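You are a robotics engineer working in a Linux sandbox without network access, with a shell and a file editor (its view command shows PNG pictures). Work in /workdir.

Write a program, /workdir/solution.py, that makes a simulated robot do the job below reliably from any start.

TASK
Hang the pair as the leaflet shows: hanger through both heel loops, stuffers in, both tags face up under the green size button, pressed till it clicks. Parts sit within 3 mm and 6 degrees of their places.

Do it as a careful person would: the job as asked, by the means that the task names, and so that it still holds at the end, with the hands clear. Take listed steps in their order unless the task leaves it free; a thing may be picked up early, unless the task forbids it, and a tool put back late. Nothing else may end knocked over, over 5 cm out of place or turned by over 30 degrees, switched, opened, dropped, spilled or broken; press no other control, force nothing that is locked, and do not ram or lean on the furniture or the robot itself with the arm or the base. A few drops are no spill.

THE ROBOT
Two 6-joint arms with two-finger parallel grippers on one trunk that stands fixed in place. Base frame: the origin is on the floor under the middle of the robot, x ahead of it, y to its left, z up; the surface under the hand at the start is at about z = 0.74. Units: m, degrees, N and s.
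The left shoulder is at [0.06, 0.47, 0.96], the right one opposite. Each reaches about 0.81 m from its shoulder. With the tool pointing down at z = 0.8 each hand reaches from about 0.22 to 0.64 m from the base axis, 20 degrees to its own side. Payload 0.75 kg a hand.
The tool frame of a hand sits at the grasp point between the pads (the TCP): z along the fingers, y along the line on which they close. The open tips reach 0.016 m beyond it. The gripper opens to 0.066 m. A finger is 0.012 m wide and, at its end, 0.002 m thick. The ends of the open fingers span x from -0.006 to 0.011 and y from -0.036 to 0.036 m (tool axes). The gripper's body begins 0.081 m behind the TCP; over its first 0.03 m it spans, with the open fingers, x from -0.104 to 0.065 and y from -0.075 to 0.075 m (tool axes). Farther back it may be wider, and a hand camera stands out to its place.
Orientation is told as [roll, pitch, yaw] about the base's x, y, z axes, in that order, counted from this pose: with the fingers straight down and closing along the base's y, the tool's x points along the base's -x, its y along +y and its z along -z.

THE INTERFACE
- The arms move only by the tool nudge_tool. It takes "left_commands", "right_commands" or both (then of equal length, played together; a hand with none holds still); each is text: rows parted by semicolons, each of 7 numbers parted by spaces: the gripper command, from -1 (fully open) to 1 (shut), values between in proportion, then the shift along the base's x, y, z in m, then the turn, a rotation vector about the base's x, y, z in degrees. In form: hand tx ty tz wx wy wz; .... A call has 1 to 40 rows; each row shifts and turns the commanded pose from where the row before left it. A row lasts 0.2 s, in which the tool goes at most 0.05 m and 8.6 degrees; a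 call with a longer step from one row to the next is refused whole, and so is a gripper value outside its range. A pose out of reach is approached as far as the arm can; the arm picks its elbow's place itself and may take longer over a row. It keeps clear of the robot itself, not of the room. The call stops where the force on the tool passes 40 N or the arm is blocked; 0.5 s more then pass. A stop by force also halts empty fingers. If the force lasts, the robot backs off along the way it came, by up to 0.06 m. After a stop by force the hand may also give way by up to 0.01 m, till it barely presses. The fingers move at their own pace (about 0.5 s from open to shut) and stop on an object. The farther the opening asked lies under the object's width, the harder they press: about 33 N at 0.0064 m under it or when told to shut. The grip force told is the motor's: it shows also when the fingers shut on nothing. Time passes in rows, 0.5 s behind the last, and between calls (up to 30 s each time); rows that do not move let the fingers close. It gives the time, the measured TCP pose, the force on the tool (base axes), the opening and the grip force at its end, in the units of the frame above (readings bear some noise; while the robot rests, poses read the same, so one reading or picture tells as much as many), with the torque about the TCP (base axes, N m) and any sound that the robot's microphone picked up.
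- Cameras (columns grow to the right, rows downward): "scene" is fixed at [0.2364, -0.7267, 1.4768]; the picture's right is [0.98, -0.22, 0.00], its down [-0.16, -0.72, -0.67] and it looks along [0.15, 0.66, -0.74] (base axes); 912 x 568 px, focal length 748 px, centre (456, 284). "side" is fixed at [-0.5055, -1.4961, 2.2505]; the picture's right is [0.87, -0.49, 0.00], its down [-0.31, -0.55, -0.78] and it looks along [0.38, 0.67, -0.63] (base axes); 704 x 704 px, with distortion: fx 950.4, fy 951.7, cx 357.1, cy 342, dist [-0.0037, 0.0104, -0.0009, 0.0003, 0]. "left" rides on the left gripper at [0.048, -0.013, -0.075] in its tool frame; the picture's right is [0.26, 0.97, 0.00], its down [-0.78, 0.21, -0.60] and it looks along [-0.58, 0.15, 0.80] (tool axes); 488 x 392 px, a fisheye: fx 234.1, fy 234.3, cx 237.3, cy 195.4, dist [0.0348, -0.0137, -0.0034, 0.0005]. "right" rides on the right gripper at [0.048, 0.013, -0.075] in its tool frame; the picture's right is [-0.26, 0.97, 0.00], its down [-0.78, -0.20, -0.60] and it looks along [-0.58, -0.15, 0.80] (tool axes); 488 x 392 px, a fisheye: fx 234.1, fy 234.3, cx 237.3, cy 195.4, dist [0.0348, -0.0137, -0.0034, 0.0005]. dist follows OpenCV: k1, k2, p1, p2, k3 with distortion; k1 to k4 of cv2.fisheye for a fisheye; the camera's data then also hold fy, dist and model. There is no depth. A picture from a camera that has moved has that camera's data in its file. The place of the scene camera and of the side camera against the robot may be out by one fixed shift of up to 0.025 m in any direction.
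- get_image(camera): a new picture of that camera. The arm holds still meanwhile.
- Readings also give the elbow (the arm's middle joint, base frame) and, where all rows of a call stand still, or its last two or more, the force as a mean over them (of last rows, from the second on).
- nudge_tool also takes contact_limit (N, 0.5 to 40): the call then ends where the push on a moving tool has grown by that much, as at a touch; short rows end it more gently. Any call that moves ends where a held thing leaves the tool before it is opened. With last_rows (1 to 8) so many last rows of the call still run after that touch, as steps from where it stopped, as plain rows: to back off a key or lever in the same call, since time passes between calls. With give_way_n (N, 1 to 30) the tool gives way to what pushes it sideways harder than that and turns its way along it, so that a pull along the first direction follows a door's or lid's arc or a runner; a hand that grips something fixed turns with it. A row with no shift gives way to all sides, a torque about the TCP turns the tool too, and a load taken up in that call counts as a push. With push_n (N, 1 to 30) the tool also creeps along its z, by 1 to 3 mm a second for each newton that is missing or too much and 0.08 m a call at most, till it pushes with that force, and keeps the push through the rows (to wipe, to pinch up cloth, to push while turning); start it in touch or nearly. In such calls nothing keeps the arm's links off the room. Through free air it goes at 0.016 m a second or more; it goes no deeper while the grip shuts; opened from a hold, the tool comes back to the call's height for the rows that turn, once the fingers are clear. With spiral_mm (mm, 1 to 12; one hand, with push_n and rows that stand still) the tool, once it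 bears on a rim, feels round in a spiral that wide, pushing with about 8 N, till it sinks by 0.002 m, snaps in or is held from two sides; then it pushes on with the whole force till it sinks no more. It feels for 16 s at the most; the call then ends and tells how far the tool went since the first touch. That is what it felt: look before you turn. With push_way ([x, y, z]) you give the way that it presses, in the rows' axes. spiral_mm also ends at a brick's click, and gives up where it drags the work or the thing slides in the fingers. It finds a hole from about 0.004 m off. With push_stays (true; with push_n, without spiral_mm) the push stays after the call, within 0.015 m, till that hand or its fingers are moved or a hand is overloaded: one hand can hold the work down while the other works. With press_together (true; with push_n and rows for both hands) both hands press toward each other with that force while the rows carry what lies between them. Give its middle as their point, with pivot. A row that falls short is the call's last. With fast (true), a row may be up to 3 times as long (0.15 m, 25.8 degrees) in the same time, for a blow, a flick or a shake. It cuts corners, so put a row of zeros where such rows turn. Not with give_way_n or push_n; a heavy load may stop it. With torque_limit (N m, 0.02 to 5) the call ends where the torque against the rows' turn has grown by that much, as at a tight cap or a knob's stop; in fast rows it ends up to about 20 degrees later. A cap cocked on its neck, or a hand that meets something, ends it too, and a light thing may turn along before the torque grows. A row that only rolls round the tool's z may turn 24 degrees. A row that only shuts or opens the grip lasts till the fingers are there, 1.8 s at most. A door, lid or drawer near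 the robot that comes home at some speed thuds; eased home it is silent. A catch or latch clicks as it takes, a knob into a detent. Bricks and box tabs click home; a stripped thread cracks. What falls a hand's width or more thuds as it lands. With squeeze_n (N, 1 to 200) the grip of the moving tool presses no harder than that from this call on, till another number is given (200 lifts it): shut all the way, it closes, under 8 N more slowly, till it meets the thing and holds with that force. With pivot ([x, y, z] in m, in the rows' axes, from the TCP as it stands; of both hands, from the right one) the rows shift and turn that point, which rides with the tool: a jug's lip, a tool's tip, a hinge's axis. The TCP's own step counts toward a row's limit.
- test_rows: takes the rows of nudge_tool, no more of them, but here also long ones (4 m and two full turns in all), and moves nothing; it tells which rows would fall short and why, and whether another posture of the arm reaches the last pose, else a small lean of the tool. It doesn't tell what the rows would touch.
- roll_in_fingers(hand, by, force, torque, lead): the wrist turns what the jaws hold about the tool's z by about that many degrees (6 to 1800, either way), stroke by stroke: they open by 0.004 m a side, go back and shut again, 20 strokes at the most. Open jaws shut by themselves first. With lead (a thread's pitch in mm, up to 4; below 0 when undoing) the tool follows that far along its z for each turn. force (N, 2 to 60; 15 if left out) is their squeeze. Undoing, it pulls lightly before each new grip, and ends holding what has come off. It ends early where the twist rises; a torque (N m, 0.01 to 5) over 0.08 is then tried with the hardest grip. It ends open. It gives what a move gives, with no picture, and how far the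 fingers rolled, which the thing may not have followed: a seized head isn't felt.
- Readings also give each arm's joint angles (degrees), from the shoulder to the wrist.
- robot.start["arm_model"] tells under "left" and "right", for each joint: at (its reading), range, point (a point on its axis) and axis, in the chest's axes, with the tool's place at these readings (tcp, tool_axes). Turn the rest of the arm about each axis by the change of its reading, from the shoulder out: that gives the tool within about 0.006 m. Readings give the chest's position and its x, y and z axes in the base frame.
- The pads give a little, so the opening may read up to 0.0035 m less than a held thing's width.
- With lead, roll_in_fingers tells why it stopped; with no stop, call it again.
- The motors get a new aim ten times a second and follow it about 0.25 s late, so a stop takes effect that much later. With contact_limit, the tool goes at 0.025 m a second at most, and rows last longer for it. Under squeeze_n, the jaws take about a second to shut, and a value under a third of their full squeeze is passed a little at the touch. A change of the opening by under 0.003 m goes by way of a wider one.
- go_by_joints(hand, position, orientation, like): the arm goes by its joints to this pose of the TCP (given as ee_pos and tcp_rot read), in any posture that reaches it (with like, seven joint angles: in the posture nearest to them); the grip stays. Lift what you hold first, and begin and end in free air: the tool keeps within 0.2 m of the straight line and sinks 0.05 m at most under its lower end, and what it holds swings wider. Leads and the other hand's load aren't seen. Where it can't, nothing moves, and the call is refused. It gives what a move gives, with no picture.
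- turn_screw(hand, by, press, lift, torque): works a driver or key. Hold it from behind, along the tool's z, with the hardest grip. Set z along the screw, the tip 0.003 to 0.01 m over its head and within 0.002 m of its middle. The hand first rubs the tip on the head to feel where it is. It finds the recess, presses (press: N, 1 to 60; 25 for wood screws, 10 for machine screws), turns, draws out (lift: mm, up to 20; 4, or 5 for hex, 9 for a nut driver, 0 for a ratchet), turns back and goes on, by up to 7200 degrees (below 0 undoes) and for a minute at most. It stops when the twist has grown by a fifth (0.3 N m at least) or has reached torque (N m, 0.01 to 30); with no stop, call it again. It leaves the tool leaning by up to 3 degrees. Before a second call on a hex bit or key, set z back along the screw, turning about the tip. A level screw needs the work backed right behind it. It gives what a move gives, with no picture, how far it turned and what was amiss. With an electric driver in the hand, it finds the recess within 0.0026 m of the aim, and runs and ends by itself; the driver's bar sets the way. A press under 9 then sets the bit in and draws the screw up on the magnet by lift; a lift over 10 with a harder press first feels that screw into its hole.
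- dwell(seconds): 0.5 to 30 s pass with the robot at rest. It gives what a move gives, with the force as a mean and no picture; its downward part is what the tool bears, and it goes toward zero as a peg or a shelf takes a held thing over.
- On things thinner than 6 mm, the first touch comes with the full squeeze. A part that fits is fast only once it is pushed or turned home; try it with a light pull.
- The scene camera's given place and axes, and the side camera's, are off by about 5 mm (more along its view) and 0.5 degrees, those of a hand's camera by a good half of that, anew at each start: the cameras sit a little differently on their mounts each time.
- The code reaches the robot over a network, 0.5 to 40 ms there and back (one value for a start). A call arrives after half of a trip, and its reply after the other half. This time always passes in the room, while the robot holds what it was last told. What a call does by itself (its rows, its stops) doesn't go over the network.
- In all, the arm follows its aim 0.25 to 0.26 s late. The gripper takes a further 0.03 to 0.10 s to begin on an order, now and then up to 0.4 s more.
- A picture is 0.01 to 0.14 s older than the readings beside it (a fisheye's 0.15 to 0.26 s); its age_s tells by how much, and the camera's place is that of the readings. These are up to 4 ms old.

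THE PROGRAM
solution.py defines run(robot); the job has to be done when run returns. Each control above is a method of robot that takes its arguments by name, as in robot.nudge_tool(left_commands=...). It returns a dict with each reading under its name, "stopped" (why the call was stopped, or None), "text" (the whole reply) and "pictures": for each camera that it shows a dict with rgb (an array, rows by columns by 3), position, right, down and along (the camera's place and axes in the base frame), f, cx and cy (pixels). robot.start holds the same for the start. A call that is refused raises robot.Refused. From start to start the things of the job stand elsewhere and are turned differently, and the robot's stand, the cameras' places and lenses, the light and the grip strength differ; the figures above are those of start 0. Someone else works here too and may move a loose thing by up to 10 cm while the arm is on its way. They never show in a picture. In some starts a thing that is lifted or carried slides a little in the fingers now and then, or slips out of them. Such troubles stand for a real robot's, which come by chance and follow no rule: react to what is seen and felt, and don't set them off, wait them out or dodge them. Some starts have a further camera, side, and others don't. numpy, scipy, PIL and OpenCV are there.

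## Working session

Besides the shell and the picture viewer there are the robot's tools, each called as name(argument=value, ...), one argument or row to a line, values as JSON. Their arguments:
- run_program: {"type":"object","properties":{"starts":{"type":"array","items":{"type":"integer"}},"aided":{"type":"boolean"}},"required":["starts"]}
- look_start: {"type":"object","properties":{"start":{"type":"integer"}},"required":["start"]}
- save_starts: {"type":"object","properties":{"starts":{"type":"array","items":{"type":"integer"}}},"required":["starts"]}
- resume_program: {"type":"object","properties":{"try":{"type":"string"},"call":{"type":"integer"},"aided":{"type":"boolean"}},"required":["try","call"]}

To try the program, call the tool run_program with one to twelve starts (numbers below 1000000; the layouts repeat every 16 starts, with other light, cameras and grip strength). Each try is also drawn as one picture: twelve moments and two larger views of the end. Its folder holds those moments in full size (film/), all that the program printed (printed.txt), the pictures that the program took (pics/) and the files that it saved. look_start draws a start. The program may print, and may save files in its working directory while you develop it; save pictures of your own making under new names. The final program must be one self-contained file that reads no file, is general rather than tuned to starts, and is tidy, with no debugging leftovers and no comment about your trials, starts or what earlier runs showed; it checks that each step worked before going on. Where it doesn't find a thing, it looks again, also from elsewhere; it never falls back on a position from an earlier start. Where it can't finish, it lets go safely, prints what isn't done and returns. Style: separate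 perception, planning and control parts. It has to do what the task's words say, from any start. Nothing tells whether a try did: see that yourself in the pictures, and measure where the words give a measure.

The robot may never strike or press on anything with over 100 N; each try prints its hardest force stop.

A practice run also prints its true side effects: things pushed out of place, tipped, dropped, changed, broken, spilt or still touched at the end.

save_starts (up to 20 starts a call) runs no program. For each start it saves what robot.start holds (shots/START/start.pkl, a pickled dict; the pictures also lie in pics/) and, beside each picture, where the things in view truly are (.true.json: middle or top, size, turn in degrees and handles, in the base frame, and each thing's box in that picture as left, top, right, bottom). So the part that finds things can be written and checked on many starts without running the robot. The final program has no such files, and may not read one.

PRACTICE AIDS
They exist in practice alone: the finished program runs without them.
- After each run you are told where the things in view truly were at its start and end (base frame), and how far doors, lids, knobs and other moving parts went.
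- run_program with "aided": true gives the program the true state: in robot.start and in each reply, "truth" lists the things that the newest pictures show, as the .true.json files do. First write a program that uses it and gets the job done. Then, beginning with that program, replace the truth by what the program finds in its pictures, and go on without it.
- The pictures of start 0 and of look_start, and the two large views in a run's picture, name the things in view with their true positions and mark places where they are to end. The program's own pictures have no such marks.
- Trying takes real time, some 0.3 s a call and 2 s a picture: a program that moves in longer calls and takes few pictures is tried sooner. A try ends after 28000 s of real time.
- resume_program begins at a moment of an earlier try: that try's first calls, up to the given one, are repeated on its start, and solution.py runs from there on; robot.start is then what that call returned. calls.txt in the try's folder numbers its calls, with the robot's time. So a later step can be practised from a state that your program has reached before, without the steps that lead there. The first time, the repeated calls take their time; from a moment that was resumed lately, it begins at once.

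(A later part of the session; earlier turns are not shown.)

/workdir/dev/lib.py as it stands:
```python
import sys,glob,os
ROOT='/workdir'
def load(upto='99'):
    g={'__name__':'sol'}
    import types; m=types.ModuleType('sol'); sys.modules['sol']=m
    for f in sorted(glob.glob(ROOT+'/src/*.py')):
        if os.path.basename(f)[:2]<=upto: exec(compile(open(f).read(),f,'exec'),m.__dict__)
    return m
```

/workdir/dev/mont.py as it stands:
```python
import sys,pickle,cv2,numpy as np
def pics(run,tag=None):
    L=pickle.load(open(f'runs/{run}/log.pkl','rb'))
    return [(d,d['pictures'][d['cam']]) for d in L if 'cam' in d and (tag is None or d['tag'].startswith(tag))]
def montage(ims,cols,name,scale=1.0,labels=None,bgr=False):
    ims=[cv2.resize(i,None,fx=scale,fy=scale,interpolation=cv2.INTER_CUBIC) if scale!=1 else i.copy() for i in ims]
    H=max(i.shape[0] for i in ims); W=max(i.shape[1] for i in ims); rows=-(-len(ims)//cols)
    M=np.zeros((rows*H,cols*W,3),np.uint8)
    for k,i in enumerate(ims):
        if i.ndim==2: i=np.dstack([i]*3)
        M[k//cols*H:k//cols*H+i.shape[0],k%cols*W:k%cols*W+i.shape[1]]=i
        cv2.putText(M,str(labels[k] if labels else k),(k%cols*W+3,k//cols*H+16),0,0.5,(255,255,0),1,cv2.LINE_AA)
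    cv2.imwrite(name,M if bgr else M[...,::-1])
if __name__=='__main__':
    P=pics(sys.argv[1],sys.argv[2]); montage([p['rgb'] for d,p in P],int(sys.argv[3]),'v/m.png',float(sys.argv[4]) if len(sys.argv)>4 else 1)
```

View /workdir/runs/023_start13/film.png

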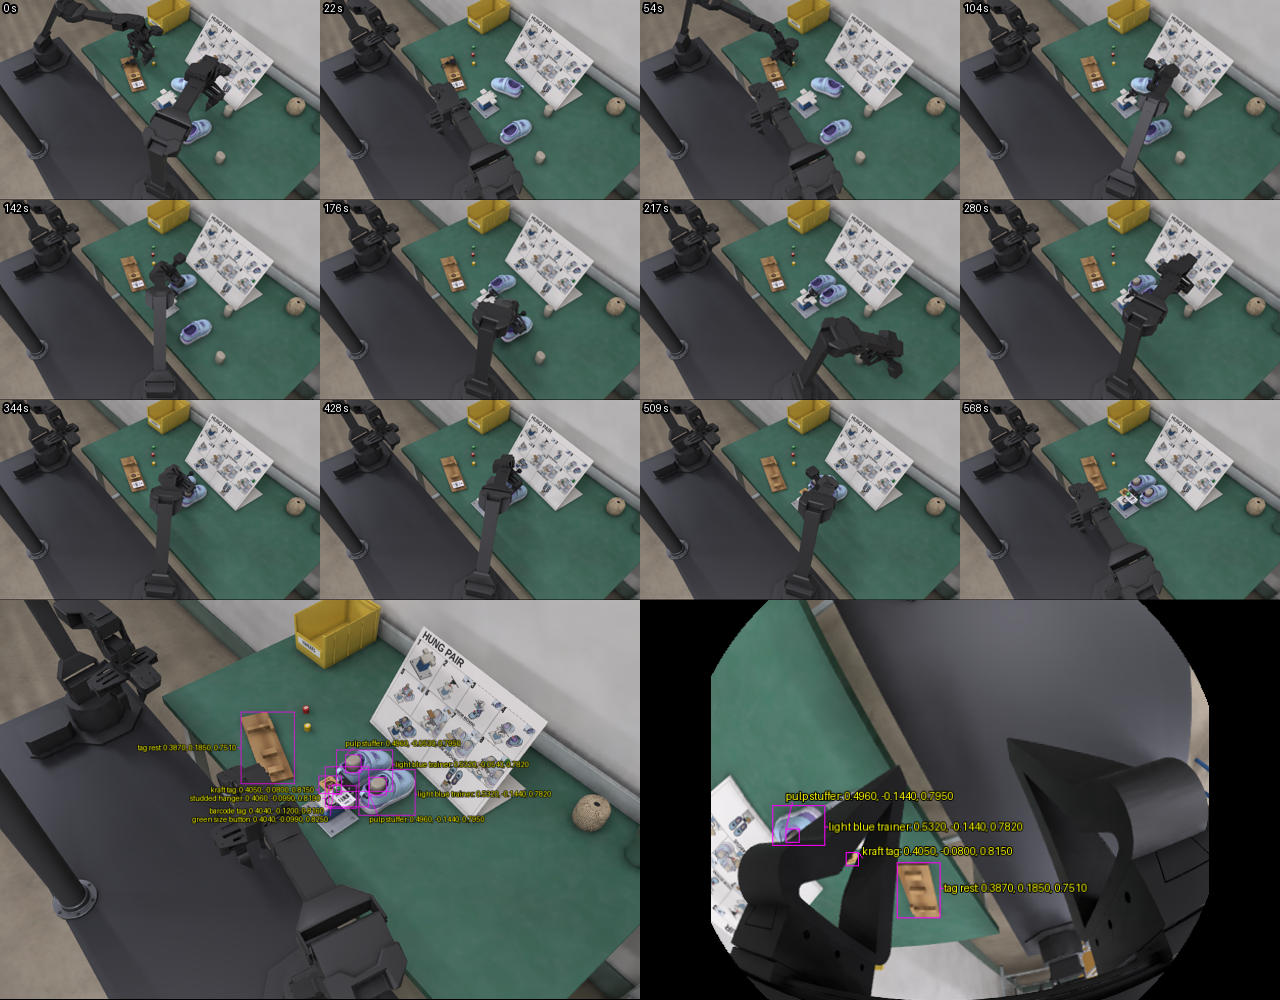

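```bash
cd /workdir/dev && ls; cat tr.py; python tr.py 023_start13 "light blue trainer" | tail -40; python tr.py 023_start13 "studded hanger" | tail -12
```

```text
a1.py
a10.py
a2.py
a3.py
a4.py
a5.py
a6.py
a7.py
a8.py
a9.py
aerr.py
b.py
b1.py
ba.py
bt.py
build.py
c1.py
c2.py
c3.py
c4.py
c5.py
c5b.py
c5c.py
c6.py
c7.py
c8.py
c9.py
cmp.py
crop.py
debug.py
e1.py
e2.py
e3.py
e4.py
e5.py
e6.py
e7.py
e8.py
e9.py
ed.py
exlib.py
fall.py
fin.py
fing.py
fjig.py
frest.py
fshoe.py
fshoe2.py
ft.py
hm.py
hs.py
leaf.py
lg.sh
lib.py
mont.py
old30.py
p1.py
p2.py
p3.py
plot.py
rec.py
rep.py
shapes.py
sm.sh
sp.py
st1.py
t1.py
t10.py
t2.py
t3.py
t4.py
t5.py
t6.py
t7.py
t8.py
t9.py
tl.py
tr.py
u1.py
u2.py
u3.py
u4.py
u5.py
u6.py
u7.py
u8.py
import sys,pickle,glob
run,name=sys.argv[1:3]; last=None
for f in sorted(glob.glob(f'/workdir/runs/{run}/st/*.pkl')):
    d=pickle.load(open(f,'rb'))
    cur=[(t['centre'],t['foot_top_z'],t['yaw']) for t in d['truth'] or [] if name in t['name']]
    if cur and cur!=last: print(f[-7:-4],d['camera'],cur); last=cur
001 scene [([0.543, -0.084, 0.782], [0.74, 0.823], 20.0), ([0.397, -0.308, 0.782], [0.74, 0.823], -93.0)]
018 right [([0.543, -0.084, 0.783], [0.741, 0.824], 20.0), ([0.397, -0.308, 0.782], [0.74, 0.823], -93.0)]
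019 right [([0.543, -0.084, 0.803], [0.761, 0.845], 20.0), ([0.397, -0.308, 0.782], [0.74, 0.823], -93.0)]
020 right [([0.533, -0.029, 0.873], [0.827, 0.92], -90.0), ([0.397, -0.308, 0.782], [0.74, 0.823], -93.0)]
021 right [([0.533, -0.027, 0.815], [0.769, 0.861], -89.0), ([0.397, -0.308, 0.782], [0.74, 0.823], -93.0)]
022 right [([0.532, -0.026, 0.816], [0.769, 0.862], -90.0), ([0.397, -0.308, 0.782], [0.74, 0.823], -93.0)]
023 right [([0.532, -0.026, 0.788], [0.741, 0.834], -89.0), ([0.397, -0.308, 0.782], [0.74, 0.823], -93.0)]
024 right [([0.533, -0.042, 0.787], [0.739, 0.834], -89.0), ([0.397, -0.308, 0.782], [0.74, 0.823], -93.0)]
025 right [([0.532, -0.056, 0.785], [0.739, 0.831], -89.0), ([0.397, -0.308, 0.782], [0.74, 0.823], -93.0)]
026 right [([0.532, -0.055, 0.783], [0.74, 0.825], -89.0), ([0.397, -0.308, 0.782], [0.74, 0.823], -93.0)]
027 right [([0.532, -0.055, 0.782], [0.74, 0.823], -89.0), ([0.397, -0.308, 0.782], [0.74, 0.823], -93.0)]
032 right [([0.532, -0.055, 0.782], [0.74, 0.823], -89.0), ([0.397, -0.308, 0.782], [0.74, 0.824], -93.0)]
033 right [([0.532, -0.055, 0.782], [0.74, 0.823], -89.0), ([0.396, -0.308, 0.807], [0.765, 0.849], -93.0)]
034 right [([0.532, -0.055, 0.782], [0.74, 0.823], -89.0), ([0.533, -0.174, 0.866], [0.821, 0.911], -89.0)]
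035 right [([0.532, -0.055, 0.782], [0.74, 0.823], -89.0), ([0.533, -0.174, 0.816], [0.769, 0.862], -90.0)]
036 right [([0.532, -0.055, 0.782], [0.74, 0.823], -89.0), ([0.533, -0.172, 0.786], [0.739, 0.833], -90.0)]
037 right [([0.532, -0.055, 0.782], [0.74, 0.823], -89.0), ([0.532, -0.158, 0.786], [0.74, 0.833], -90.0)]
038 right [([0.532, -0.055, 0.782], [0.74, 0.823], -89.0), ([0.531, -0.143, 0.786], [0.74, 0.832], -90.0)]
039 right [([0.532, -0.055, 0.782], [0.74, 0.823], -89.0), ([0.532, -0.142, 0.783], [0.741, 0.826], -89.0)]
040 right [([0.532, -0.055, 0.782], [0.74, 0.823], -89.0), ([0.532, -0.142, 0.782], [0.74, 0.823], -89.0)]
050 right [([0.532, -0.054, 0.782], [0.74, 0.823], -90.0), ([0.532, -0.142, 0.782], [0.74, 0.823], -89.0)]
063 right [([0.532, -0.054, 0.782], [0.74, 0.823], -90.0), ([0.531, -0.143, 0.782], [0.74, 0.823], -89.0)]
065 right [([0.532, -0.054, 0.782], [0.74, 0.823], -90.0), ([0.529, -0.143, 0.782], [0.74, 0.823], -89.0)]
081 right [([0.532, -0.054, 0.782], [0.74, 0.823], -90.0), ([0.529, -0.143, 0.782], [0.74, 0.824], -89.0)]
082 right [([0.532, -0.054, 0.782], [0.74, 0.823], -90.0), ([0.531, -0.143, 0.787], [0.743, 0.831], -90.0)]
083 right [([0.532, -0.054, 0.782], [0.74, 0.823], -90.0), ([0.532, -0.143, 0.783], [0.739, 0.826], -90.0)]
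084 right [([0.532, -0.054, 0.782], [0.74, 0.823], -90.0), ([0.532, -0.144, 0.782], [0.74, 0.823], -90.0)]
001 scene [([0.4, 0.249, 0.771], [0.761, 0.78], -109.0)]
008 left [([0.399, 0.249, 0.794], [0.785, 0.803], -110.0)]
009 left [([0.406, -0.1, 0.857], [0.847, 0.867], -90.0)]
010 left [([0.406, -0.1, 0.834], [0.824, 0.843], -90.0)]
011 left [([0.406, -0.1, 0.819], [0.809, 0.828], -90.0)]
075 left [([0.406, -0.101, 0.819], [0.809, 0.828], -89.0)]
082 right [([0.406, -0.1, 0.819], [0.809, 0.829], -89.0)]
083 right [([0.406, -0.101, 0.819], [0.809, 0.828], -88.0)]
104 right [([0.406, -0.1, 0.819], [0.809, 0.828], -90.0)]
117 left [([0.406, -0.099, 0.819], [0.809, 0.828], -91.0)]
```

```bash
cd /workdir && cat src/25_parts.py; cat dev/cmp.py
```

```text
# ======================================================================================
# Models: the parts (millimetres)
# ======================================================================================

def finger_mesh(side, material, grow=0.0):
    """One finger in the tool frame, with its tip at y = 0."""
    sections = [(15.0, -1.4, 8.7, 0.0, 1.4), (-38.3, -20.7, 19.2, 5.4, 24.8),
                (-46.1, -23.5, 26.2, 6.2, 26.3), (-50.2, -25.0, 27.5, 6.6, 26.3),
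                (-58.6, -28.1, 24.0, 7.4, 26.3)]
    rings = [level([(back - grow, side * (inner - grow)), (front + grow, side * (inner - grow)),
                    (front + grow, side * (outer + grow)), (back - grow, side * (outer + grow))], z)
             for z, back, front, inner, outer in sections]
    rings[0][:, 2] += grow
    return Mesh([loft(rings, material), box(-24, 26, side * 3, side * 26, -90, -53, "unknown")])


def hand_mesh():
    """The gripper's rail, its rear housing, the camera and the wrist, in the tool frame."""
    return Mesh([box(-36, 26, -76, 76, -108, -81, "unknown"), box(-116, -36, -28, 28, -140, -90, "unknown"),
                 box(26, 66, -25, 25, -102, -72, "unknown"), box(-45, 38, -38, 38, -235, -104, "unknown")])


def jig_mesh():
    """Origin on the table under the middle of the pins, x toward the shoes."""
    base = [(-92, -60), (-2.4, -60), (-2.4, 60), (-92, 60)]
    lofts = [loft([level(base, 0), level(base, 5.3)], ["unknown", "table", "metal"]),
             box(-71.6, -12.6, -19.4, 19.4, 5.3, 62, "blue"),
             box(-82, 6.7, -24, 24, 62, 70, "white")]
    for side in (-1, 1):
        lofts += [box(-41, -15.3, side * 24.2, side * 50, 62, 74, "white"),
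                  turned(0, side * 13, [(2.6, 70.01), (2.6, 78), (1.2, 81)], "steel", 10)]
    return Mesh(lofts)


def hanger_mesh():
    """Origin under the plate between its holes, x toward the bar."""
    plate = np.array([(17, 0), (17, 13), (17, 22.1), (8, 22.1), (3, 22.1), (-6, 22.1), (-9.3, 17.4),
                      (-12.7, 12.8), (-16, 8.1), (-16, 0), (-3.5, 0), (3.5, 0)])
    hole = np.roll(oval(0, 13, 3.15, size=12), 1, axis=0)
    hook = [(-56 - 13 * math.sin(a), 13 * math.cos(a) - 13) for a in np.linspace(0, math.pi, 9)]
    lofts = [prism(mirrored([(-16, 8.1), (-38, 8.1), (-44, 2.5)]), 0, 4, "black"),
             tube([(18, -60, 2), (18, 60, 2)], 1.9, "black"),
             tube(level([(-43, 0)] + hook + [(-50.2, -26)], 2), 1.9, "black", size=6),
             turned(-28.1, 0, [(3.4, 4), (3.4, 14.4), (1.6, 18)], "black", 10)]
    for side in (-1, 1):
        lofts += [pierced(plate * (1, side), hole * (1, side), 0, 4, "black"),
                  turned(18, side * 60, [(1.9, 0.7), (1.9, 6.2)], "black", 8)]
    return Mesh(lofts)


def tag_mesh(material):
    """Origin under the hole, the tail toward -x."""
    outline = mirrored([(9.2, 4), (9.2, 17.8), (7, 20), (0, 20), (-12, 20), (-46.7, 20), (-48.9, 17.8)])
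    lofts = [pierced(outline, oval(0, 0, 4.3, size=14), 0, 1, material)]
    if material == "kraft":
        lofts.append(prism(oval(-24.8, 0, 13.3, size=20), 1, 1.05, "print"))
    else:
        lofts.append(box(-31, -21, -13.5, 13.5, 1, 1.05, "steel"))
    return Mesh(lofts)


def rest_mesh():
    """The board with the pedestals of the tags and the hanger."""
    return Mesh([box(-39.8, 39.8, -130, 130, 0, 7.7, "wood"), box(-20, 20, -45, -25, 7.7, 22, "wood"),
                 box(-20, 20, -110, -90, 7.7, 22, "wood"), box(-36, 30, 57, 73, 7.7, 22, "wood")])


def button_mesh(side, top):
    return Mesh([turned(0, 0, [(9.3, 0), (9.3, 15.4), (8.5, 16)], [side, side, top, top])])


def stuffer_mesh():
    """Origin under the middle, x along the longer width."""
    profile = [(3.5, 0), (0, 4.2), (0, 57), (1.3, 61.3), (4.9, 64)]
    return Mesh([loft([level(oval(0, 0, 19.8 - inset, 15.4 - inset, 2.38, 20), z)
                       for inset, z in profile], "pulp")])


# The left shoe's skin: rings from the sole up over the collar and down to the insole.  A row
# holds a ring's Fourier terms: x in cos 0..3, sin 1..2; y in sin 1..4, cos 0..2; z in cos 0..4.
SHOE_X = [(88.5, 83.1, 1.4, -1.5, -0.5, -0.3), (86.7, 84.0, 1.7, 1.0, -1.3, -0.1),
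          (88.3, 82.4, -0.2, 0.3, -0.6, 0.1), (86.2, 77.9, -0.3, 2.1, -1.1, 0.3),
          (69.3, 67.1, 2.4, -1.7, -0.5, 0.3), (57.2, 48.0, -1.1, 0.6, 0.4, -0.1),
          (47.2, 38.0, 0.6, -2.0, 0.0, -0.4), (44.4, 37.1, -0.8, -1.6, -0.9, -0.3),
          (42.7, 34.4, 0.8, -1.1, 0.2, -0.2), (44.9, 30.0, 2.3, 0.9, 0.1, 0.3),
          (48.0, 31.5, 0.0, -1.5, 0.0, 0.0)]
SHOE_Y = [(32.7, 6.1, 5.7, -1.6, -1.0, 0.7, 0.8), (38.3, 2.5, 7.1, -1.7, 0.2, -0.4, -1.2),
          (36.1, 2.0, 6.6, -2.2, 0.3, -0.6, -1.1), (34.9, 1.1, 5.0, -2.9, 0.0, -0.3, -1.6),
          (34.1, 3.5, 5.7, 1.0, 0.3, 0.2, -1.1), (29.8, 2.1, 7.9, 0.8, 0.1, -0.1, -0.2),
          (28.1, -0.7, 0.8, -0.6, 0.2, 0.2, 0.2), (28.5, 0.5, 1.1, 0.2, -0.1, 0.3, -0.1),
          (23.3, 1.4, 1.1, 0.2, -0.1, -0.2, 0.3), (21.2, 0.9, 2.2, 0.4, -0.3, 0.0, -0.2),
          (21.6, 0.0, 2.4, 0.0, 0.0, 0.0, 0.0)]
SHOE_Z = [(3.2, 4.6, 1.6, 0.2, 0.2), (5.7, 2.3, 2.9, 1.8, 1.0), (19.5, -2.5, 3.1, 1.2, 0.1),
          (30.2, -3.0, 7.8, -2.8, -2.7), (39.4, 2.1, 3.7, 0.0, 0.4), (60.8, -1.6, -2.0, -2.4, 0.8),
          (66.6, 5.0, 7.2, -1.3, -2.0), (68.5, 6.9, 9.5, 1.0, -1.7), (73.7, 3.7, 7.1, 1.4, -1.3),
          (69.6, 4.3, 8.1, 0.9, -0.7), (20.0, 0.0, 0.0, 0.0, 0.0)]
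SHOE_LOOP = [(4.9, 43.6), (4.1, 60.6), (-3.5, 67.6), (-6.4, 70.4), (-7.1, 77.0), (-2.6, 82.2),
             (3.4, 81.6), (6.6, 77.4), (7.7, 69.6), (8.4, 58.1)]
SHOE_STRAP = [(93.0, -30.5, 35.2), (92.6, -30.6, 60.3), (93.7, -18.1, 73.2), (96.6, 0.9, 75.1),
              (94.2, 20.6, 71.5), (91.6, 32.2, 59.2), (91.9, 34.9, 37.1)]


def shoe_mesh(side):
    """Origin on the table under the heel loop, x toward the toe; side is 1 for the left shoe."""
    size = 28
    angles = np.outer(np.arange(5), np.arange(size)) * 2 * math.pi / size
    cos, sin = np.cos(angles), np.sin(angles)
    rings = np.stack([SHOE_X @ np.r_[cos[:4], sin[1:3]], side * (SHOE_Y @ np.r_[sin[1:], cos[:3]]),
                      SHOE_Z @ cos], axis=-1)

    def heel(width, rear, front, border=1):
        return [rear if k < width else "unknown" if k < width + border else front
                for k in np.abs(np.arange(size) + 0.5 - size / 2)]

    collar = heel(10, "purple", "cloth")
    skin = loft(rings, ["unknown", "sole", "sole", heel(4, "purple", "cloth", 3), "cloth", "cloth", "cloth",
                        collar, collar, collar, heel(10, "lining", "unknown"), "lining"])
    path = np.array(SHOE_LOOP)
    out = unit(np.gradient(path, axis=0)) @ [[0, 0.5], [-0.5, 0]]
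    loop = loft([[(a[0], -4.8, a[1]), (a[0], 4.8, a[1]), (b[0], 4.8, b[1]), (b[0], -4.8, b[1])]
                 for a, b in zip(path + out, path - out)], "cloth")
    path = np.array(SHOE_STRAP) * (1, side, 1)
    out = unit((path - (0, 0, 30)) * (0, 1, 1))
    half = 9 * ((1, 0, 0) - 0.38 * out * np.maximum(out[:, 2:], 0.3))
    strap = loft(np.stack([path - half, path + half, path + half - 5 * out, path - half - 5 * out], 1), "cloth")
    return Mesh([skin, loop, strap])


@dataclass(eq=False)
class Kind:
    """A sort of thing: its shape, the materials to look for, the turn after which it looks the
    same, how far the shape may be off the real one, how high its axis is if it lies on its side, and
    how much less well than others it stands out from the table."""
    name: str
    mesh: Mesh
    colours: tuple
    period: float = 2 * math.pi
    roughness: float = 0.25 * MM
    lying_height: float = 0.0
    faintness: float = 0.0
    skin: np.ndarray = field(init=False)
    hull: np.ndarray = field(init=False)

    def __post_init__(self):
        self.skin = self.mesh.surface(1.5 * MM)
        self.hull = self.mesh.surface(max(4 * MM, self.mesh.radius / 12))

    def stances(self):
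        """The poses in which it rests on a level surface, each with the turn that leaves it alike."""
        lying = frame(self.lying_height * UP, rot_x(math.pi / 2)), math.pi
        return [(np.eye(4), self.period)] + [lying] * (self.lying_height > 0)


ROUND = 1e-6
JIG = Kind("jig", jig_mesh(), ("blue", "white", "metal"), roughness=0.35 * MM)
REST = Kind("rest", rest_mesh(), ("wood", "kraft"), roughness=0.5 * MM)
HANGER = Kind("hanger", hanger_mesh(), ("black",))
KRAFT_TAG = Kind("kraft tag", tag_mesh("kraft"), ("kraft",))
BARCODE_TAG = Kind("barcode tag", tag_mesh("white"), ("white",))
LEFT_SHOE, RIGHT_SHOE = (Kind(name, shoe_mesh(side), ("cloth", "purple", "lining"), roughness=0.5 * MM, faintness=0.08)
                         for name, side in (("left shoe", 1), ("right shoe", -1)))
STUFFER = Kind("stuffer", stuffer_mesh(), ("pulp",), period=math.pi, lying_height=15.4 * MM)
BUTTON = Kind("green button", button_mesh("green", "lit green"), ("green", "lit green"), period=ROUND,
              lying_height=9.3 * MM, faintness=0.11)
OTHER_BUTTONS = [Kind(colour + " button", button_mesh(colour, colour), (colour,), period=ROUND)
                 for colour in ("yellow", "red")]
SHOES, TAGS = (LEFT_SHOE, RIGHT_SHOE), (KRAFT_TAG, BARCODE_TAG)

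FINGERS = [finger_mesh(side, "black") for side in (-1, 1)]
FINGER_MASKS = [finger_mesh(side, "unknown", grow=0.5) for side in (-1, 1)]
HAND = hand_mesh()

# The robot's own deck, which overhangs the table.
DECK_EDGE, DECK_TOP = 0.18, 0.835
DECK = Mesh([box(-200, DECK_EDGE / MM, -600, 600, 785, DECK_TOP / MM, "unknown")])


def place(x, y, z, yaw=0):
    """A level pose given in millimetres and degrees."""
    return flat(x * MM, y * MM, z * MM, yaw * DEG)


# Where the rest offers its parts.
ON_REST = {HANGER: place(17.1, 65, 22), KRAFT_TAG: place(20, -35.3, 22), BARCODE_TAG: place(20, -100.3, 22)}


from tl import *
def restore(run,i,when='after'):
    d=pickle.load(open(f'/workdir/runs/{run}/st/{i:03d}.pkl','rb')); st=d[when]
    n=int(run.split('start')[1].split('_')[0])
    base=shot(n%16); base=dict(base); P=dict(base['pictures'])
    if 'side' in st['cams'] and 'side' not in P: P['side']=P['scene']
    base['pictures']={c:P[c] for c in ['left','right']+[c for c in st['cams'] if c not in HANDS]}
    sc=Scene(base); K={k.name:k for k in [v for v in S.__dict__.values() if isinstance(v,Kind)]+OTHER_BUTTONS}
    fr=sc.belief.frames
    for f,x in zip(fr,st['frames']):
        for k,v in x.items():
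            if k=='parent': f.parent=None if v is None else fr[v]
            elif k=='kind':
                if v: f.kind=K[v]
            else: setattr(f,k,v)
    sc.belief.covariance=st['cov'].copy()
    for k in ('bare','strange'):
        a=getattr(sc.table,k); setattr(sc.table,k,np.unpackbits(st[k])[:a.size].reshape(a.shape).astype(bool))
    sc.table.plain=(cv2.dilate(np.uint8(sc.table.support()), np.ones((11, 11))) > 0) & (sc.table.heights() == TABLE_Z)
    data=dict(d['data']); data['rgb']=cv2.imdecode(data['rgb'],1); pic=Picture(data); sc.pictures[d['camera']]=pic
    return sc,d,pic
def overlay(sc,cam,scale=2,things=None):
    pic=sc.pictures[cam]; im=cv2.resize(pic.rgb,None,fx=scale,fy=scale,interpolation=cv2.INTER_CUBIC)
    for t in things or sc.things:
        if not t.found: continue
        v=sc.view(cam,[t]); P=inverse(sc.cameras[cam].pose)@t.pose
        try: o=v.outline(t.kind.mesh,P)
        except Exception as e: continue
        if not len(o): continue
        o.scan(4); r,wt=o.matches(P,1.3)
        for p,w in zip((o.pixels+.5)*scale-.5,wt): cv2.circle(im,(int(p[0]*16),int(p[1]*16)),16,(255,255,0) if w>0.3 else (255,0,0),-1,cv2.LINE_AA,4)
    return im
if __name__=='__main__':
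    run=sys.argv[1]
    if sys.argv[2]=='v':
        ims=[]
        for i in sys.argv[3:]:
            raw=i.endswith('r'); sc,d,pic=restore(run,int(i.rstrip('r')))
            s=2 if d['camera'] in HANDS else 1.07 if d['camera']=='scene' else 1.1
            im=cv2.resize(pic.rgb,None,fx=s,fy=s,interpolation=cv2.INTER_CUBIC) if raw else overlay(sc,d['camera'],s)
            c=np.zeros((784,976,3),np.uint8); c[:im.shape[0],:im.shape[1]]=im[:784,:976]; cv2.putText(c,i,(5,25),0,.9,(255,255,255),2); ims.append(c)
        if len(ims)>1 and len(ims)%2: ims.append(0*ims[0])
        im=ims[0] if len(ims)==1 else np.vstack([np.hstack(ims[k:k+2]) for k in range(0,len(ims),2)])
        cv2.imwrite('/workdir/v/o.png',im[...,::-1]); sys.exit()
    for i in sys.argv[2:]:
        sc,d,pic=restore(run,int(i)); T=d['truth']
        if isinstance(T,dict): T=T['things']
        print('pic',i,d['camera'],'jig',np.round(sc.one(JIG).pose[:3,3]/MM,1),'%.1f'%(yaw_of(sc.one(JIG).pose)/DEG))
        for t in sc.things:
            c=[x for x in T or [] if x['name']==NAME.get(t.name)]
            if not c: continue
            m=apply(t.pose,[CEN.get(NAME[t.name],0)*MM,0,0]); x=min(c,key=lambda x:np.linalg.norm(np.array(x['centre'][:2])-m[:2]))
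            if np.linalg.norm(np.array(x['centre'][:2])-m[:2])<.12: print('  %-12s est'%t.name,np.round(m/MM,1),'%.1f'%(yaw_of(t.pose)/DEG),'true',np.round(np.array(x['centre'][:2])/MM),x['foot_top_z'][0],x['yaw']+90)
```

```bash
cd /workdir/dev && python cmp.py 023_start13 7 11 12 20 23 25 26 27 38 40 50 65 84 117 121 2>&1 | grep -E "pic|shoe|hanger"; cat leaf.py | head -60; ls ../v | head -80
```

```text
pic 7 left jig [432.  -99.1 739.9] -0.0
  right shoe   est [ 397.7 -307.   740. ] -2.4 true [ 397. -308.] 0.74 -3.0
  left shoe    est [543.1 -82.2 740.1] 110.1 true [543. -84.] 0.74 110.0
  hanger       est [400.5 250.2 761.9] -19.4 true [400. 249.] 0.761 -19.0
pic 11 left jig [431.9 -99.1 739.9] 0.1
  right shoe   est [ 397.6 -306.4  740.1] -2.6 true [ 397. -308.] 0.74 -3.0
  left shoe    est [543.1 -82.5 740. ] 110.1 true [543. -84.] 0.74 110.0
  hanger       est [407.  -99.3 809.1] 0.2 true [ 406. -100.] 0.809 0.0
pic 12 left jig [431.9 -99.1 739.9] 0.1
  right shoe   est [ 397.5 -306.2  740.1] -2.7 true [ 397. -308.] 0.74 -3.0
  left shoe    est [543.  -82.4 740.1] 110.1 true [543. -84.] 0.74 110.0
  hanger       est [406.8 -99.4 809.6] 0.2 true [ 406. -100.] 0.809 0.0
pic 20 right jig [ 428.  -100.8  739.9] 0.0
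  right shoe   est [ 393.  -308.   740.1] -2.9 true [ 397. -308.] 0.74 -3.0
  left shoe    est [530.8 -29.3 833.4] -0.6 true [533. -29.] 0.827 0.0
  hanger       est [ 402.9 -101.1  809.7] -0.1 true [ 406. -100.] 0.809 0.0
pic 23 right jig [ 427.6 -101.1  739.9] 0.0
  right shoe   est [ 392.7 -308.2  740.1] -2.9 true [ 397. -308.] 0.74 -3.0
  left shoe    est [530.  -28.8 746.5] 0.1 true [532. -26.] 0.741 1.0
  hanger       est [ 402.5 -101.2  809.8] -0.5 true [ 406. -100.] 0.809 0.0
pic 25 right jig [ 427.5 -101.1  739.9] 0.0
  right shoe   est [ 392.5 -308.2  740.1] -2.9 true [ 397. -308.] 0.74 -3.0
  left shoe    est [529.7 -59.1 743. ] 0.1 true [532. -56.] 0.739 1.0
  hanger       est [ 402.3 -101.4  809.7] -0.1 true [ 406. -100.] 0.809 0.0
pic 26 right jig [ 427.5 -101.1  739.9] 0.0
  right shoe   est [ 392.5 -308.2  740.1] -2.9 true [ 397. -308.] 0.74 -3.0
  left shoe    est [527.7 -57.2 740.4] 0.2 true [532. -55.] 0.74 1.0
  hanger       est [ 402.2 -101.3  809.8] -0.1 true [ 406. -100.] 0.809 0.0
pic 27 right jig [ 427.4 -101.1  739.9] 0.0
  right shoe   est [ 392.5 -308.2  740.1] -2.9 true [ 397. -308.] 0.74 -3.0
  left shoe    est [528.6 -58.  739.9] 0.3 true [532. -55.] 0.74 1.0
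  hanger       est [ 402.2 -101.4  809.8] -0.0 true [ 406. -100.] 0.809 0.0
pic 38 right jig [ 427.5 -101.4  739.9] -0.1
  right shoe   est [ 528.9 -144.3  744.3] -0.3 true [ 531. -143.] 0.74 0.0
  left shoe    est [528.5 -57.3 739.8] 0.6 true [532. -55.] 0.74 1.0
  hanger       est [ 402.4 -101.6  809.4] -0.1 true [ 406. -100.] 0.809 0.0
pic 40 right jig [ 427.5 -101.4  739.9] -0.1
  right shoe   est [ 527.8 -143.2  739.8] 0.3 true [ 532. -142.] 0.74 1.0
  left shoe    est [528.6 -57.2 739.9] 0.6 true [532. -55.] 0.74 1.0
  hanger       est [ 402.4 -101.6  809.3] 0.2 true [ 406. -100.] 0.809 0.0
pic 50 right jig [ 427.2 -101.6  739.9] -0.2
  right shoe   est [ 527.6 -143.4  740.5] 0.6 true [ 532. -142.] 0.74 1.0
  left shoe    est [527.8 -56.9 739.8] 0.6 true [532. -54.] 0.74 0.0
  hanger       est [ 402.1 -101.7  809.3] 0.3 true [ 406. -100.] 0.809 0.0
pic 65 right jig [ 426.5 -101.8  739.9] -0.2
  right shoe   est [ 525.  -144.7  740.2] 0.6 true [ 529. -143.] 0.74 1.0
  left shoe    est [527.3 -56.7 739.6] 0.1 true [532. -54.] 0.74 0.0
  hanger       est [ 401.5 -101.9  809.4] 0.4 true [ 406. -100.] 0.809 0.0
pic 84 right jig [ 426.6 -101.9  739.9] -0.2
  right shoe   est [ 526.5 -145.5  740.1] -0.3 true [ 532. -144.] 0.74 0.0
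  left shoe    est [527.4 -56.9 739.6] -0.0 true [532. -54.] 0.74 0.0
  hanger       est [ 401.2 -102.5  809.3] 1.3 true [ 406. -101.] 0.809 2.0
pic 117 left jig [ 426.4 -101.7  739.9] -0.2
  right shoe   est [ 526.  -145.   739.8] -0.1 true [ 532. -144.] 0.74 0.0
  left shoe    est [526.8 -56.6 739.6] -0.1 true [532. -54.] 0.74 0.0
  hanger       est [ 401.3 -101.3  809.3] -0.3 true [406. -99.] 0.809 -1.0
pic 121 side jig [ 426.4 -101.7  739.9] -0.2
  right shoe   est [ 526.  -145.1  739.9] -0.1 true [ 532. -144.] 0.74 0.0
  left shoe    est [526.8 -56.6 739.7] -0.1 true [532. -54.] 0.74 0.0
  hanger       est [ 401.3 -101.1  809.4] -0.7 true [406. -99.] 0.809 -1.0
import sys; sys.path.insert(0,'dev')
from mont import *
from exlib import *
from scipy.optimize import least_squares
def rect(c,o,u,v,W,H,s):
    a,b=np.meshgrid(np.arange(W),np.arange(H))
    X=o+a.reshape(-1,1)*s*u+b.reshape(-1,1)*s*v
    m=project(c,X).reshape(H,W,2).astype(np.float32); return m
def plane(cen,yaw):
    Z=Rz(yaw+90); u=Z@np.array([0,-1,0.]); v=Z@np.array([-0.59,0,-0.807])
    return np.array(cen)-0.23*u-0.18*v,u,v
S=0.0004; W,H=1150,900
d=pickle.load(open('shots/8/start.pkl','rb')); c=d['pictures']['scene']
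o,u,v=plane([0.7,-0.082,0.873],-97); m=rect(c,o,u,v,W,H,S); ref=cv2.remap(c['rgb'],m[...,0],m[...,1],cv2.INTER_LANCZOS4)
items=[(p,plane([0.714,-0.053,0.873],-82)) for d,p in pics('004_start0','leaf')]+[(p,plane([0.678,-0.15,0.873],-103)) for d,p in pics('006_start6','leaf')]
sift=cv2.SIFT_create(contrastThreshold=0.01)
g=lambda im:cv2.cvtColor(im,cv2.COLOR_RGB2GRAY)
def hp(x,s): 
    x=x.astype(np.float32); return cv2.GaussianBlur(x,(0,0),s)/(cv2.GaussianBlur(x,(0,0),15)+5)
fing={}
for key,run in (('a','004_start0'),('b','006_start6')):
    for cam in ('left','right'):
        A=[g(p['rgb']) for d,p in pics(run,'leaf') if d['cam']==cam]
        if A: fing[key,cam]=cv2.erode((np.sort(A,0)[-2]>75).astype(np.uint8),np.ones((7,7)))
keys=[('a',d['cam']) for d,p in pics('004_start0','leaf')]+[('b','right')]*13
for it in range(2):
    kr,dr=sift.detectAndCompute(g(ref),None); UP=3
    acc=np.zeros((H*UP,W*UP,3),np.float32); wt=np.zeros((H*UP,W*UP),np.float32); poses=[]
    for (c,(o,u,v)),key in zip(items,keys):
        m=rect(c,o,u,v,W,H,S); im=cv2.remap(c['rgb'],m[...,0],m[...,1],cv2.INTER_CUBIC); mk=cv2.remap(fing[key],m[...,0],m[...,1],cv2.INTER_NEAREST)
        k,de=sift.detectAndCompute(cv2.GaussianBlur(g(im),(0,0),1.5 if it==0 else .5),mk)
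        M=[a for a,b in cv2.BFMatcher().knnMatch(de,dr,2) if a.distance<0.85*b.distance]
        if len(M)<8: print('few'); continue
        A=np.float32([k[a.queryIdx].pt for a in M]); B=np.float32([kr[a.trainIdx].pt for a in M])
        Hm,inl=cv2.findHomography(B,A,cv2.RANSAC,3); 
        if inl.sum()<10: print('bad',inl.sum()); continue
        try: cc,Hm=cv2.findTransformECC(hp(g(ref),1),hp(g(im),2.0 if it==0 else 1),Hm.astype(np.float32),cv2.MOTION_HOMOGRAPHY,(3,60,1e-6),cv2.erode(mk,np.ones((31,31))),1)
        except Exception as ex: print('ecc fail'); continue
        a,b=np.meshgrid(np.arange(W*UP,dtype=np.float32)/UP,np.arange(H*UP,dtype=np.float32)/UP)
        t=cv2.perspectiveTransform(np.dstack([a,b]),Hm); mm=cv2.remap(m,t[...,0],t[...,1],cv2.INTER_LINEAR,borderValue=(-99,-99))
        I=cv2.remap(c['rgb'],mm[...,0],mm[...,1],cv2.INTER_LANCZOS4).astype(np.float32); K=cv2.remap(fing[key],mm[...,0],mm[...,1],cv2.INTER_NEAREST,borderValue=0)
        K=K*((mm[...,0]>3)&(mm[...,0]<484)&(mm[...,1]>3))
        sm=cv2.resize(mm,(W//4,H//4),interpolation=cv2.INTER_NEAREST); res=np.abs(np.gradient(sm[...,0],axis=0)*np.gradient(sm[...,1],axis=1)-np.gradient(sm[...,0],axis=1)*np.gradient(sm[...,1],axis=0))/16
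        res=cv2.resize(np.minimum(cv2.medianBlur(res,5),2),(W*UP,H*UP))
        small=cv2.resize(I,(W//4,H//4),interpolation=cv2.INTER_AREA); wh=cv2.resize(cv2.GaussianBlur(cv2.dilate(small,np.ones((21,21))),(0,0),5),(W*UP,H*UP))
        w=K*res**4+K*1e-9; acc+=I/(wh+1)*235*w[...,None]; wt+=w; print(key,len(M),inl.sum(),round(cc,2))
    big=np.where(wt[...,None]>0,acc/(wt[...,None]+1e-20),cv2.resize(ref,(W*UP,H*UP))).clip(0,255).astype(np.uint8)
    ref=cv2.warpAffine(cv2.GaussianBlur(big,(0,0),1),np.float32([[1/UP,0,0],[0,1/UP,0]]),(W,H))
cv2.imwrite('v/leaf_big.png',big[...,::-1]); cv2.imwrite('v/m.png',cv2.resize(big,None,fx=.4,fy=.4,interpolation=cv2.INTER_AREA)[...,::-1])
a.png
a2.png
h.png
layouts.txt
leaf2.png
leaf_big.png
leaf_rect.png
leaf_small.png
m.png
m0.png
m1.png
m2.png
o.png
rest.pkl
sc0.png
sc1.png
sc2.png
sc3.png
shoe0.pkl
shoe1.pkl
shoe2.pkl
shoe3.pkl
top.png
```

View /workdir/v/leaf_big.png

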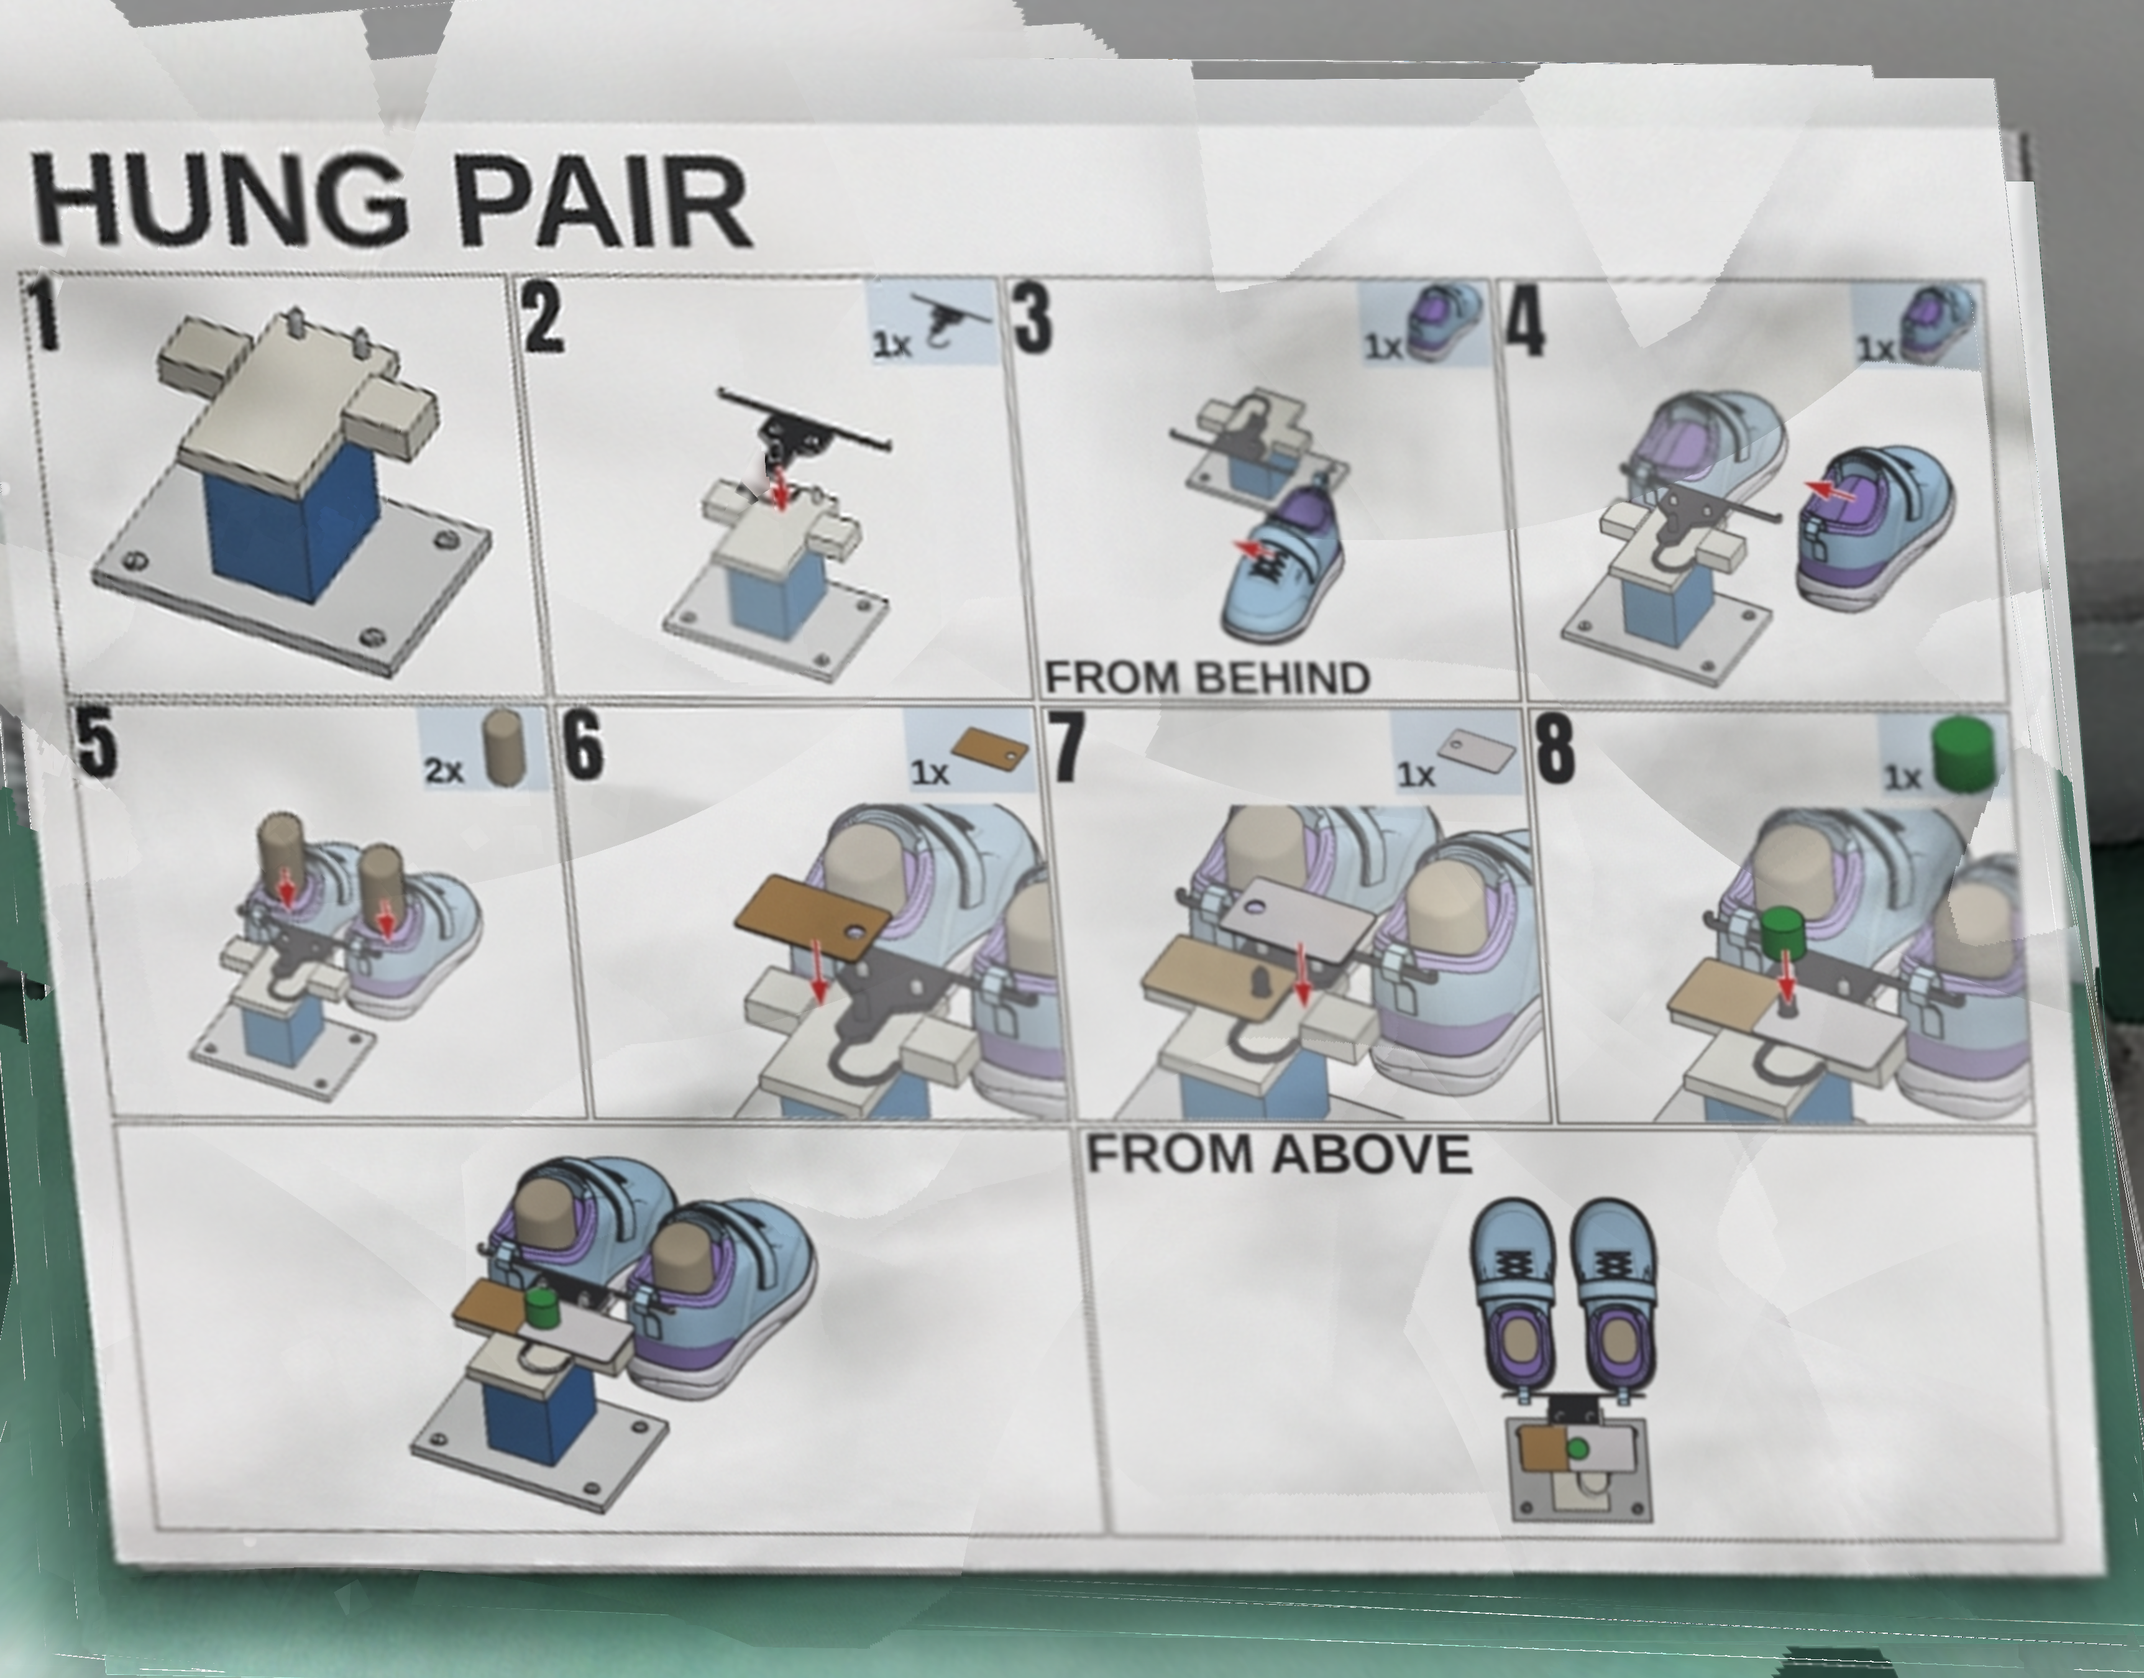

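```bash
cd /workdir && grep -ln "leaf_big\|leaf2\|leaf_rect" dev/*.py; grep -n "43\b" dev/*.py | head -20; cat v/layouts.txt | cut -c1-250 | head -20
```

```text
dev/leaf.py
dev/e6.py:42:sub('60_plan.py','place(18, 43 * side, 0)','place(18.3, 43 * side, 0)')
dev/fin.py:20:        out.append('shoe %s %d stuffer jig %s in shoe %s yaw %d tilt %d'%(rel(s)-(100.3,43*side),yaw(s),rel(u)-(65.5,43*side),d+(34.8,0),yaw(u,0,180),u['tilt']))
dev/sp.py:16:                    key=round(s['centre'][1]/0.043); z=u['foot_top_z'][0]*1e3-740
dev/t8.py:18:        th=sc.one(kind); g=Goal(J,place(18,43*s,0),np.array([0,.028*s,0]))
== 0 ['scene', 'right', 'left', 'side'] [0.3343, 0.1179, 0.985] [0.2686, -0.1099, 1.0719] [-0.0, -0.0002, 0.9601] [ 0.2364 -0.7267  1.4768] 747.7 None 234.1 (392, 488, 3)
    barcode tag [0.285, 0.152, 0.763] [0.04, 0.058, 0.001] -97.0
    green size button [0.201, 0.334, 0.748] [0.019, 0.019, 0.016] -103.0
    kraft tag [0.294, 0.216, 0.763] [0.04, 0.058, 0.001] -97.0
    leaflet [0.714, -0.053, 0.873] [0.42, 0.193, 0.265] -82.0
    light blue trainer [0.358, -0.362, 0.782] [0.072, 0.181, 0.083] 13.0
    light blue trainer [0.47, 0.087, 0.782] [0.072, 0.181, 0.083] 1.0
    pulp stuffer [0.251, -0.248, 0.772] [0.031, 0.04, 0.064] -116.0
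    pulp stuffer [0.355, -0.174, 0.772] [0.031, 0.04, 0.064] 108.0
    red size button [0.46, 0.28, 0.748] [0.019, 0.019, 0.016] -90.0
    studded hanger [0.297, 0.316, 0.771] [0.124, 0.092, 0.019] -97.0
    tag rest [0.298, 0.251, 0.751] [0.26, 0.08, 0.022] -97.0
    yellow size button [0.42, 0.22, 0.748] [0.019, 0.019, 0.016] -90.0
== 1 ['scene', 'right', 'left', 'side'] [0.3221, 0.1476, 1.013] [0.3571, -0.2176, 1.0119] [-0.0002, 0.0001, 0.96] [ 0.8109 -0.4521  1.6256] 578.1 None 234.1 (392, 488, 3)
    barcode tag [0.388, 0.132, 0.763] [0.04, 0.058, 0.001] -81.0
    green size button [0.263, 0.268, 0.748] [0.019, 0.019, 0.016] 163.0
    kraft tag [0.377, 0.196, 0.763] [0.04, 0.058, 0.001] -81.0
    leaflet [0.721, 0.06, 0.873] [0.42, 0.193, 0.265] -74.0
    light blue trainer [0.401, -0.258, 0.782] [0.072, 0.181, 0.083] -164.0
    light blue trainer [0.434, -0.474, 0.782] [0.072, 0.181, 0.083] -94.0
```

```bash
cd /workdir/dev && cat tl.py | head -20; cat > lf1.py <<'EOF'
import cv2,numpy as np
im=cv2.imread('/workdir/v/leaf_big.png'); s=3450/2183
x0,y0,x1,y1=[int(v*s) for v in (1470,1200,1720,1570)]
c=cv2.resize(im[y0:y1,x0:x1],None,fx=2.8,fy=2.8,interpolation=cv2.INTER_CUBIC); print(x0,y0,c.shape)
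cv2.imwrite('/workdir/v/o.png',c)
EOF
python lf1.py
```

```text
import sys,time,pickle,json,glob; sys.path.insert(0,'/workdir/dev')
import lib
S=lib.load('98'); globals().update({k:v for k,v in S.__dict__.items() if not k.startswith('__')})
from mont import pics,montage
np.set_printoptions(suppress=True,linewidth=200,precision=2)
def shot(n): return pickle.load(open(f'/workdir/shots/{n}/start.pkl','rb'))
def truth(n):
    T={}
    for f in glob.glob(f'/workdir/shots/{n}/pics/*.true.json'):
        for t in json.load(open(f))['things']: T[t['name'],tuple(t['centre'])]=t
    return list(T.values())
CEN={'light blue trainer':82.3,'studded hanger':-25.7,'kraft tag':-19.9,'barcode tag':-19.9}
NAME={'left shoe':'light blue trainer','right shoe':'light blue trainer','hanger':'studded hanger','kraft tag':'kraft tag','barcode tag':'barcode tag','stuffer':'pulp stuffer','rest':'tag rest','green button':'green size button','yellow button':'yellow size button','red button':'red size button'}
def tpose(t): return flat(*t['centre'][:2],t['foot_top_z'][0],(t['yaw']+90)*DEG)@flat(-CEN.get(t['name'],0)*MM,0)
def draw(scene,cam,pic,things=None,scale=1.5,crop=None):
    im=cv2.resize(pic.rgb,None,fx=scale,fy=scale,interpolation=cv2.INTER_CUBIC)
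    for t in things or scene.things:
        if not t.found: continue
        v=scene.view(cam,pic,[t]); P=inverse(scene.cameras[cam].pose)@t.pose
        try: o=v.outline(t.kind.mesh,P)
2323 1896 (1638, 1106, 3)
```

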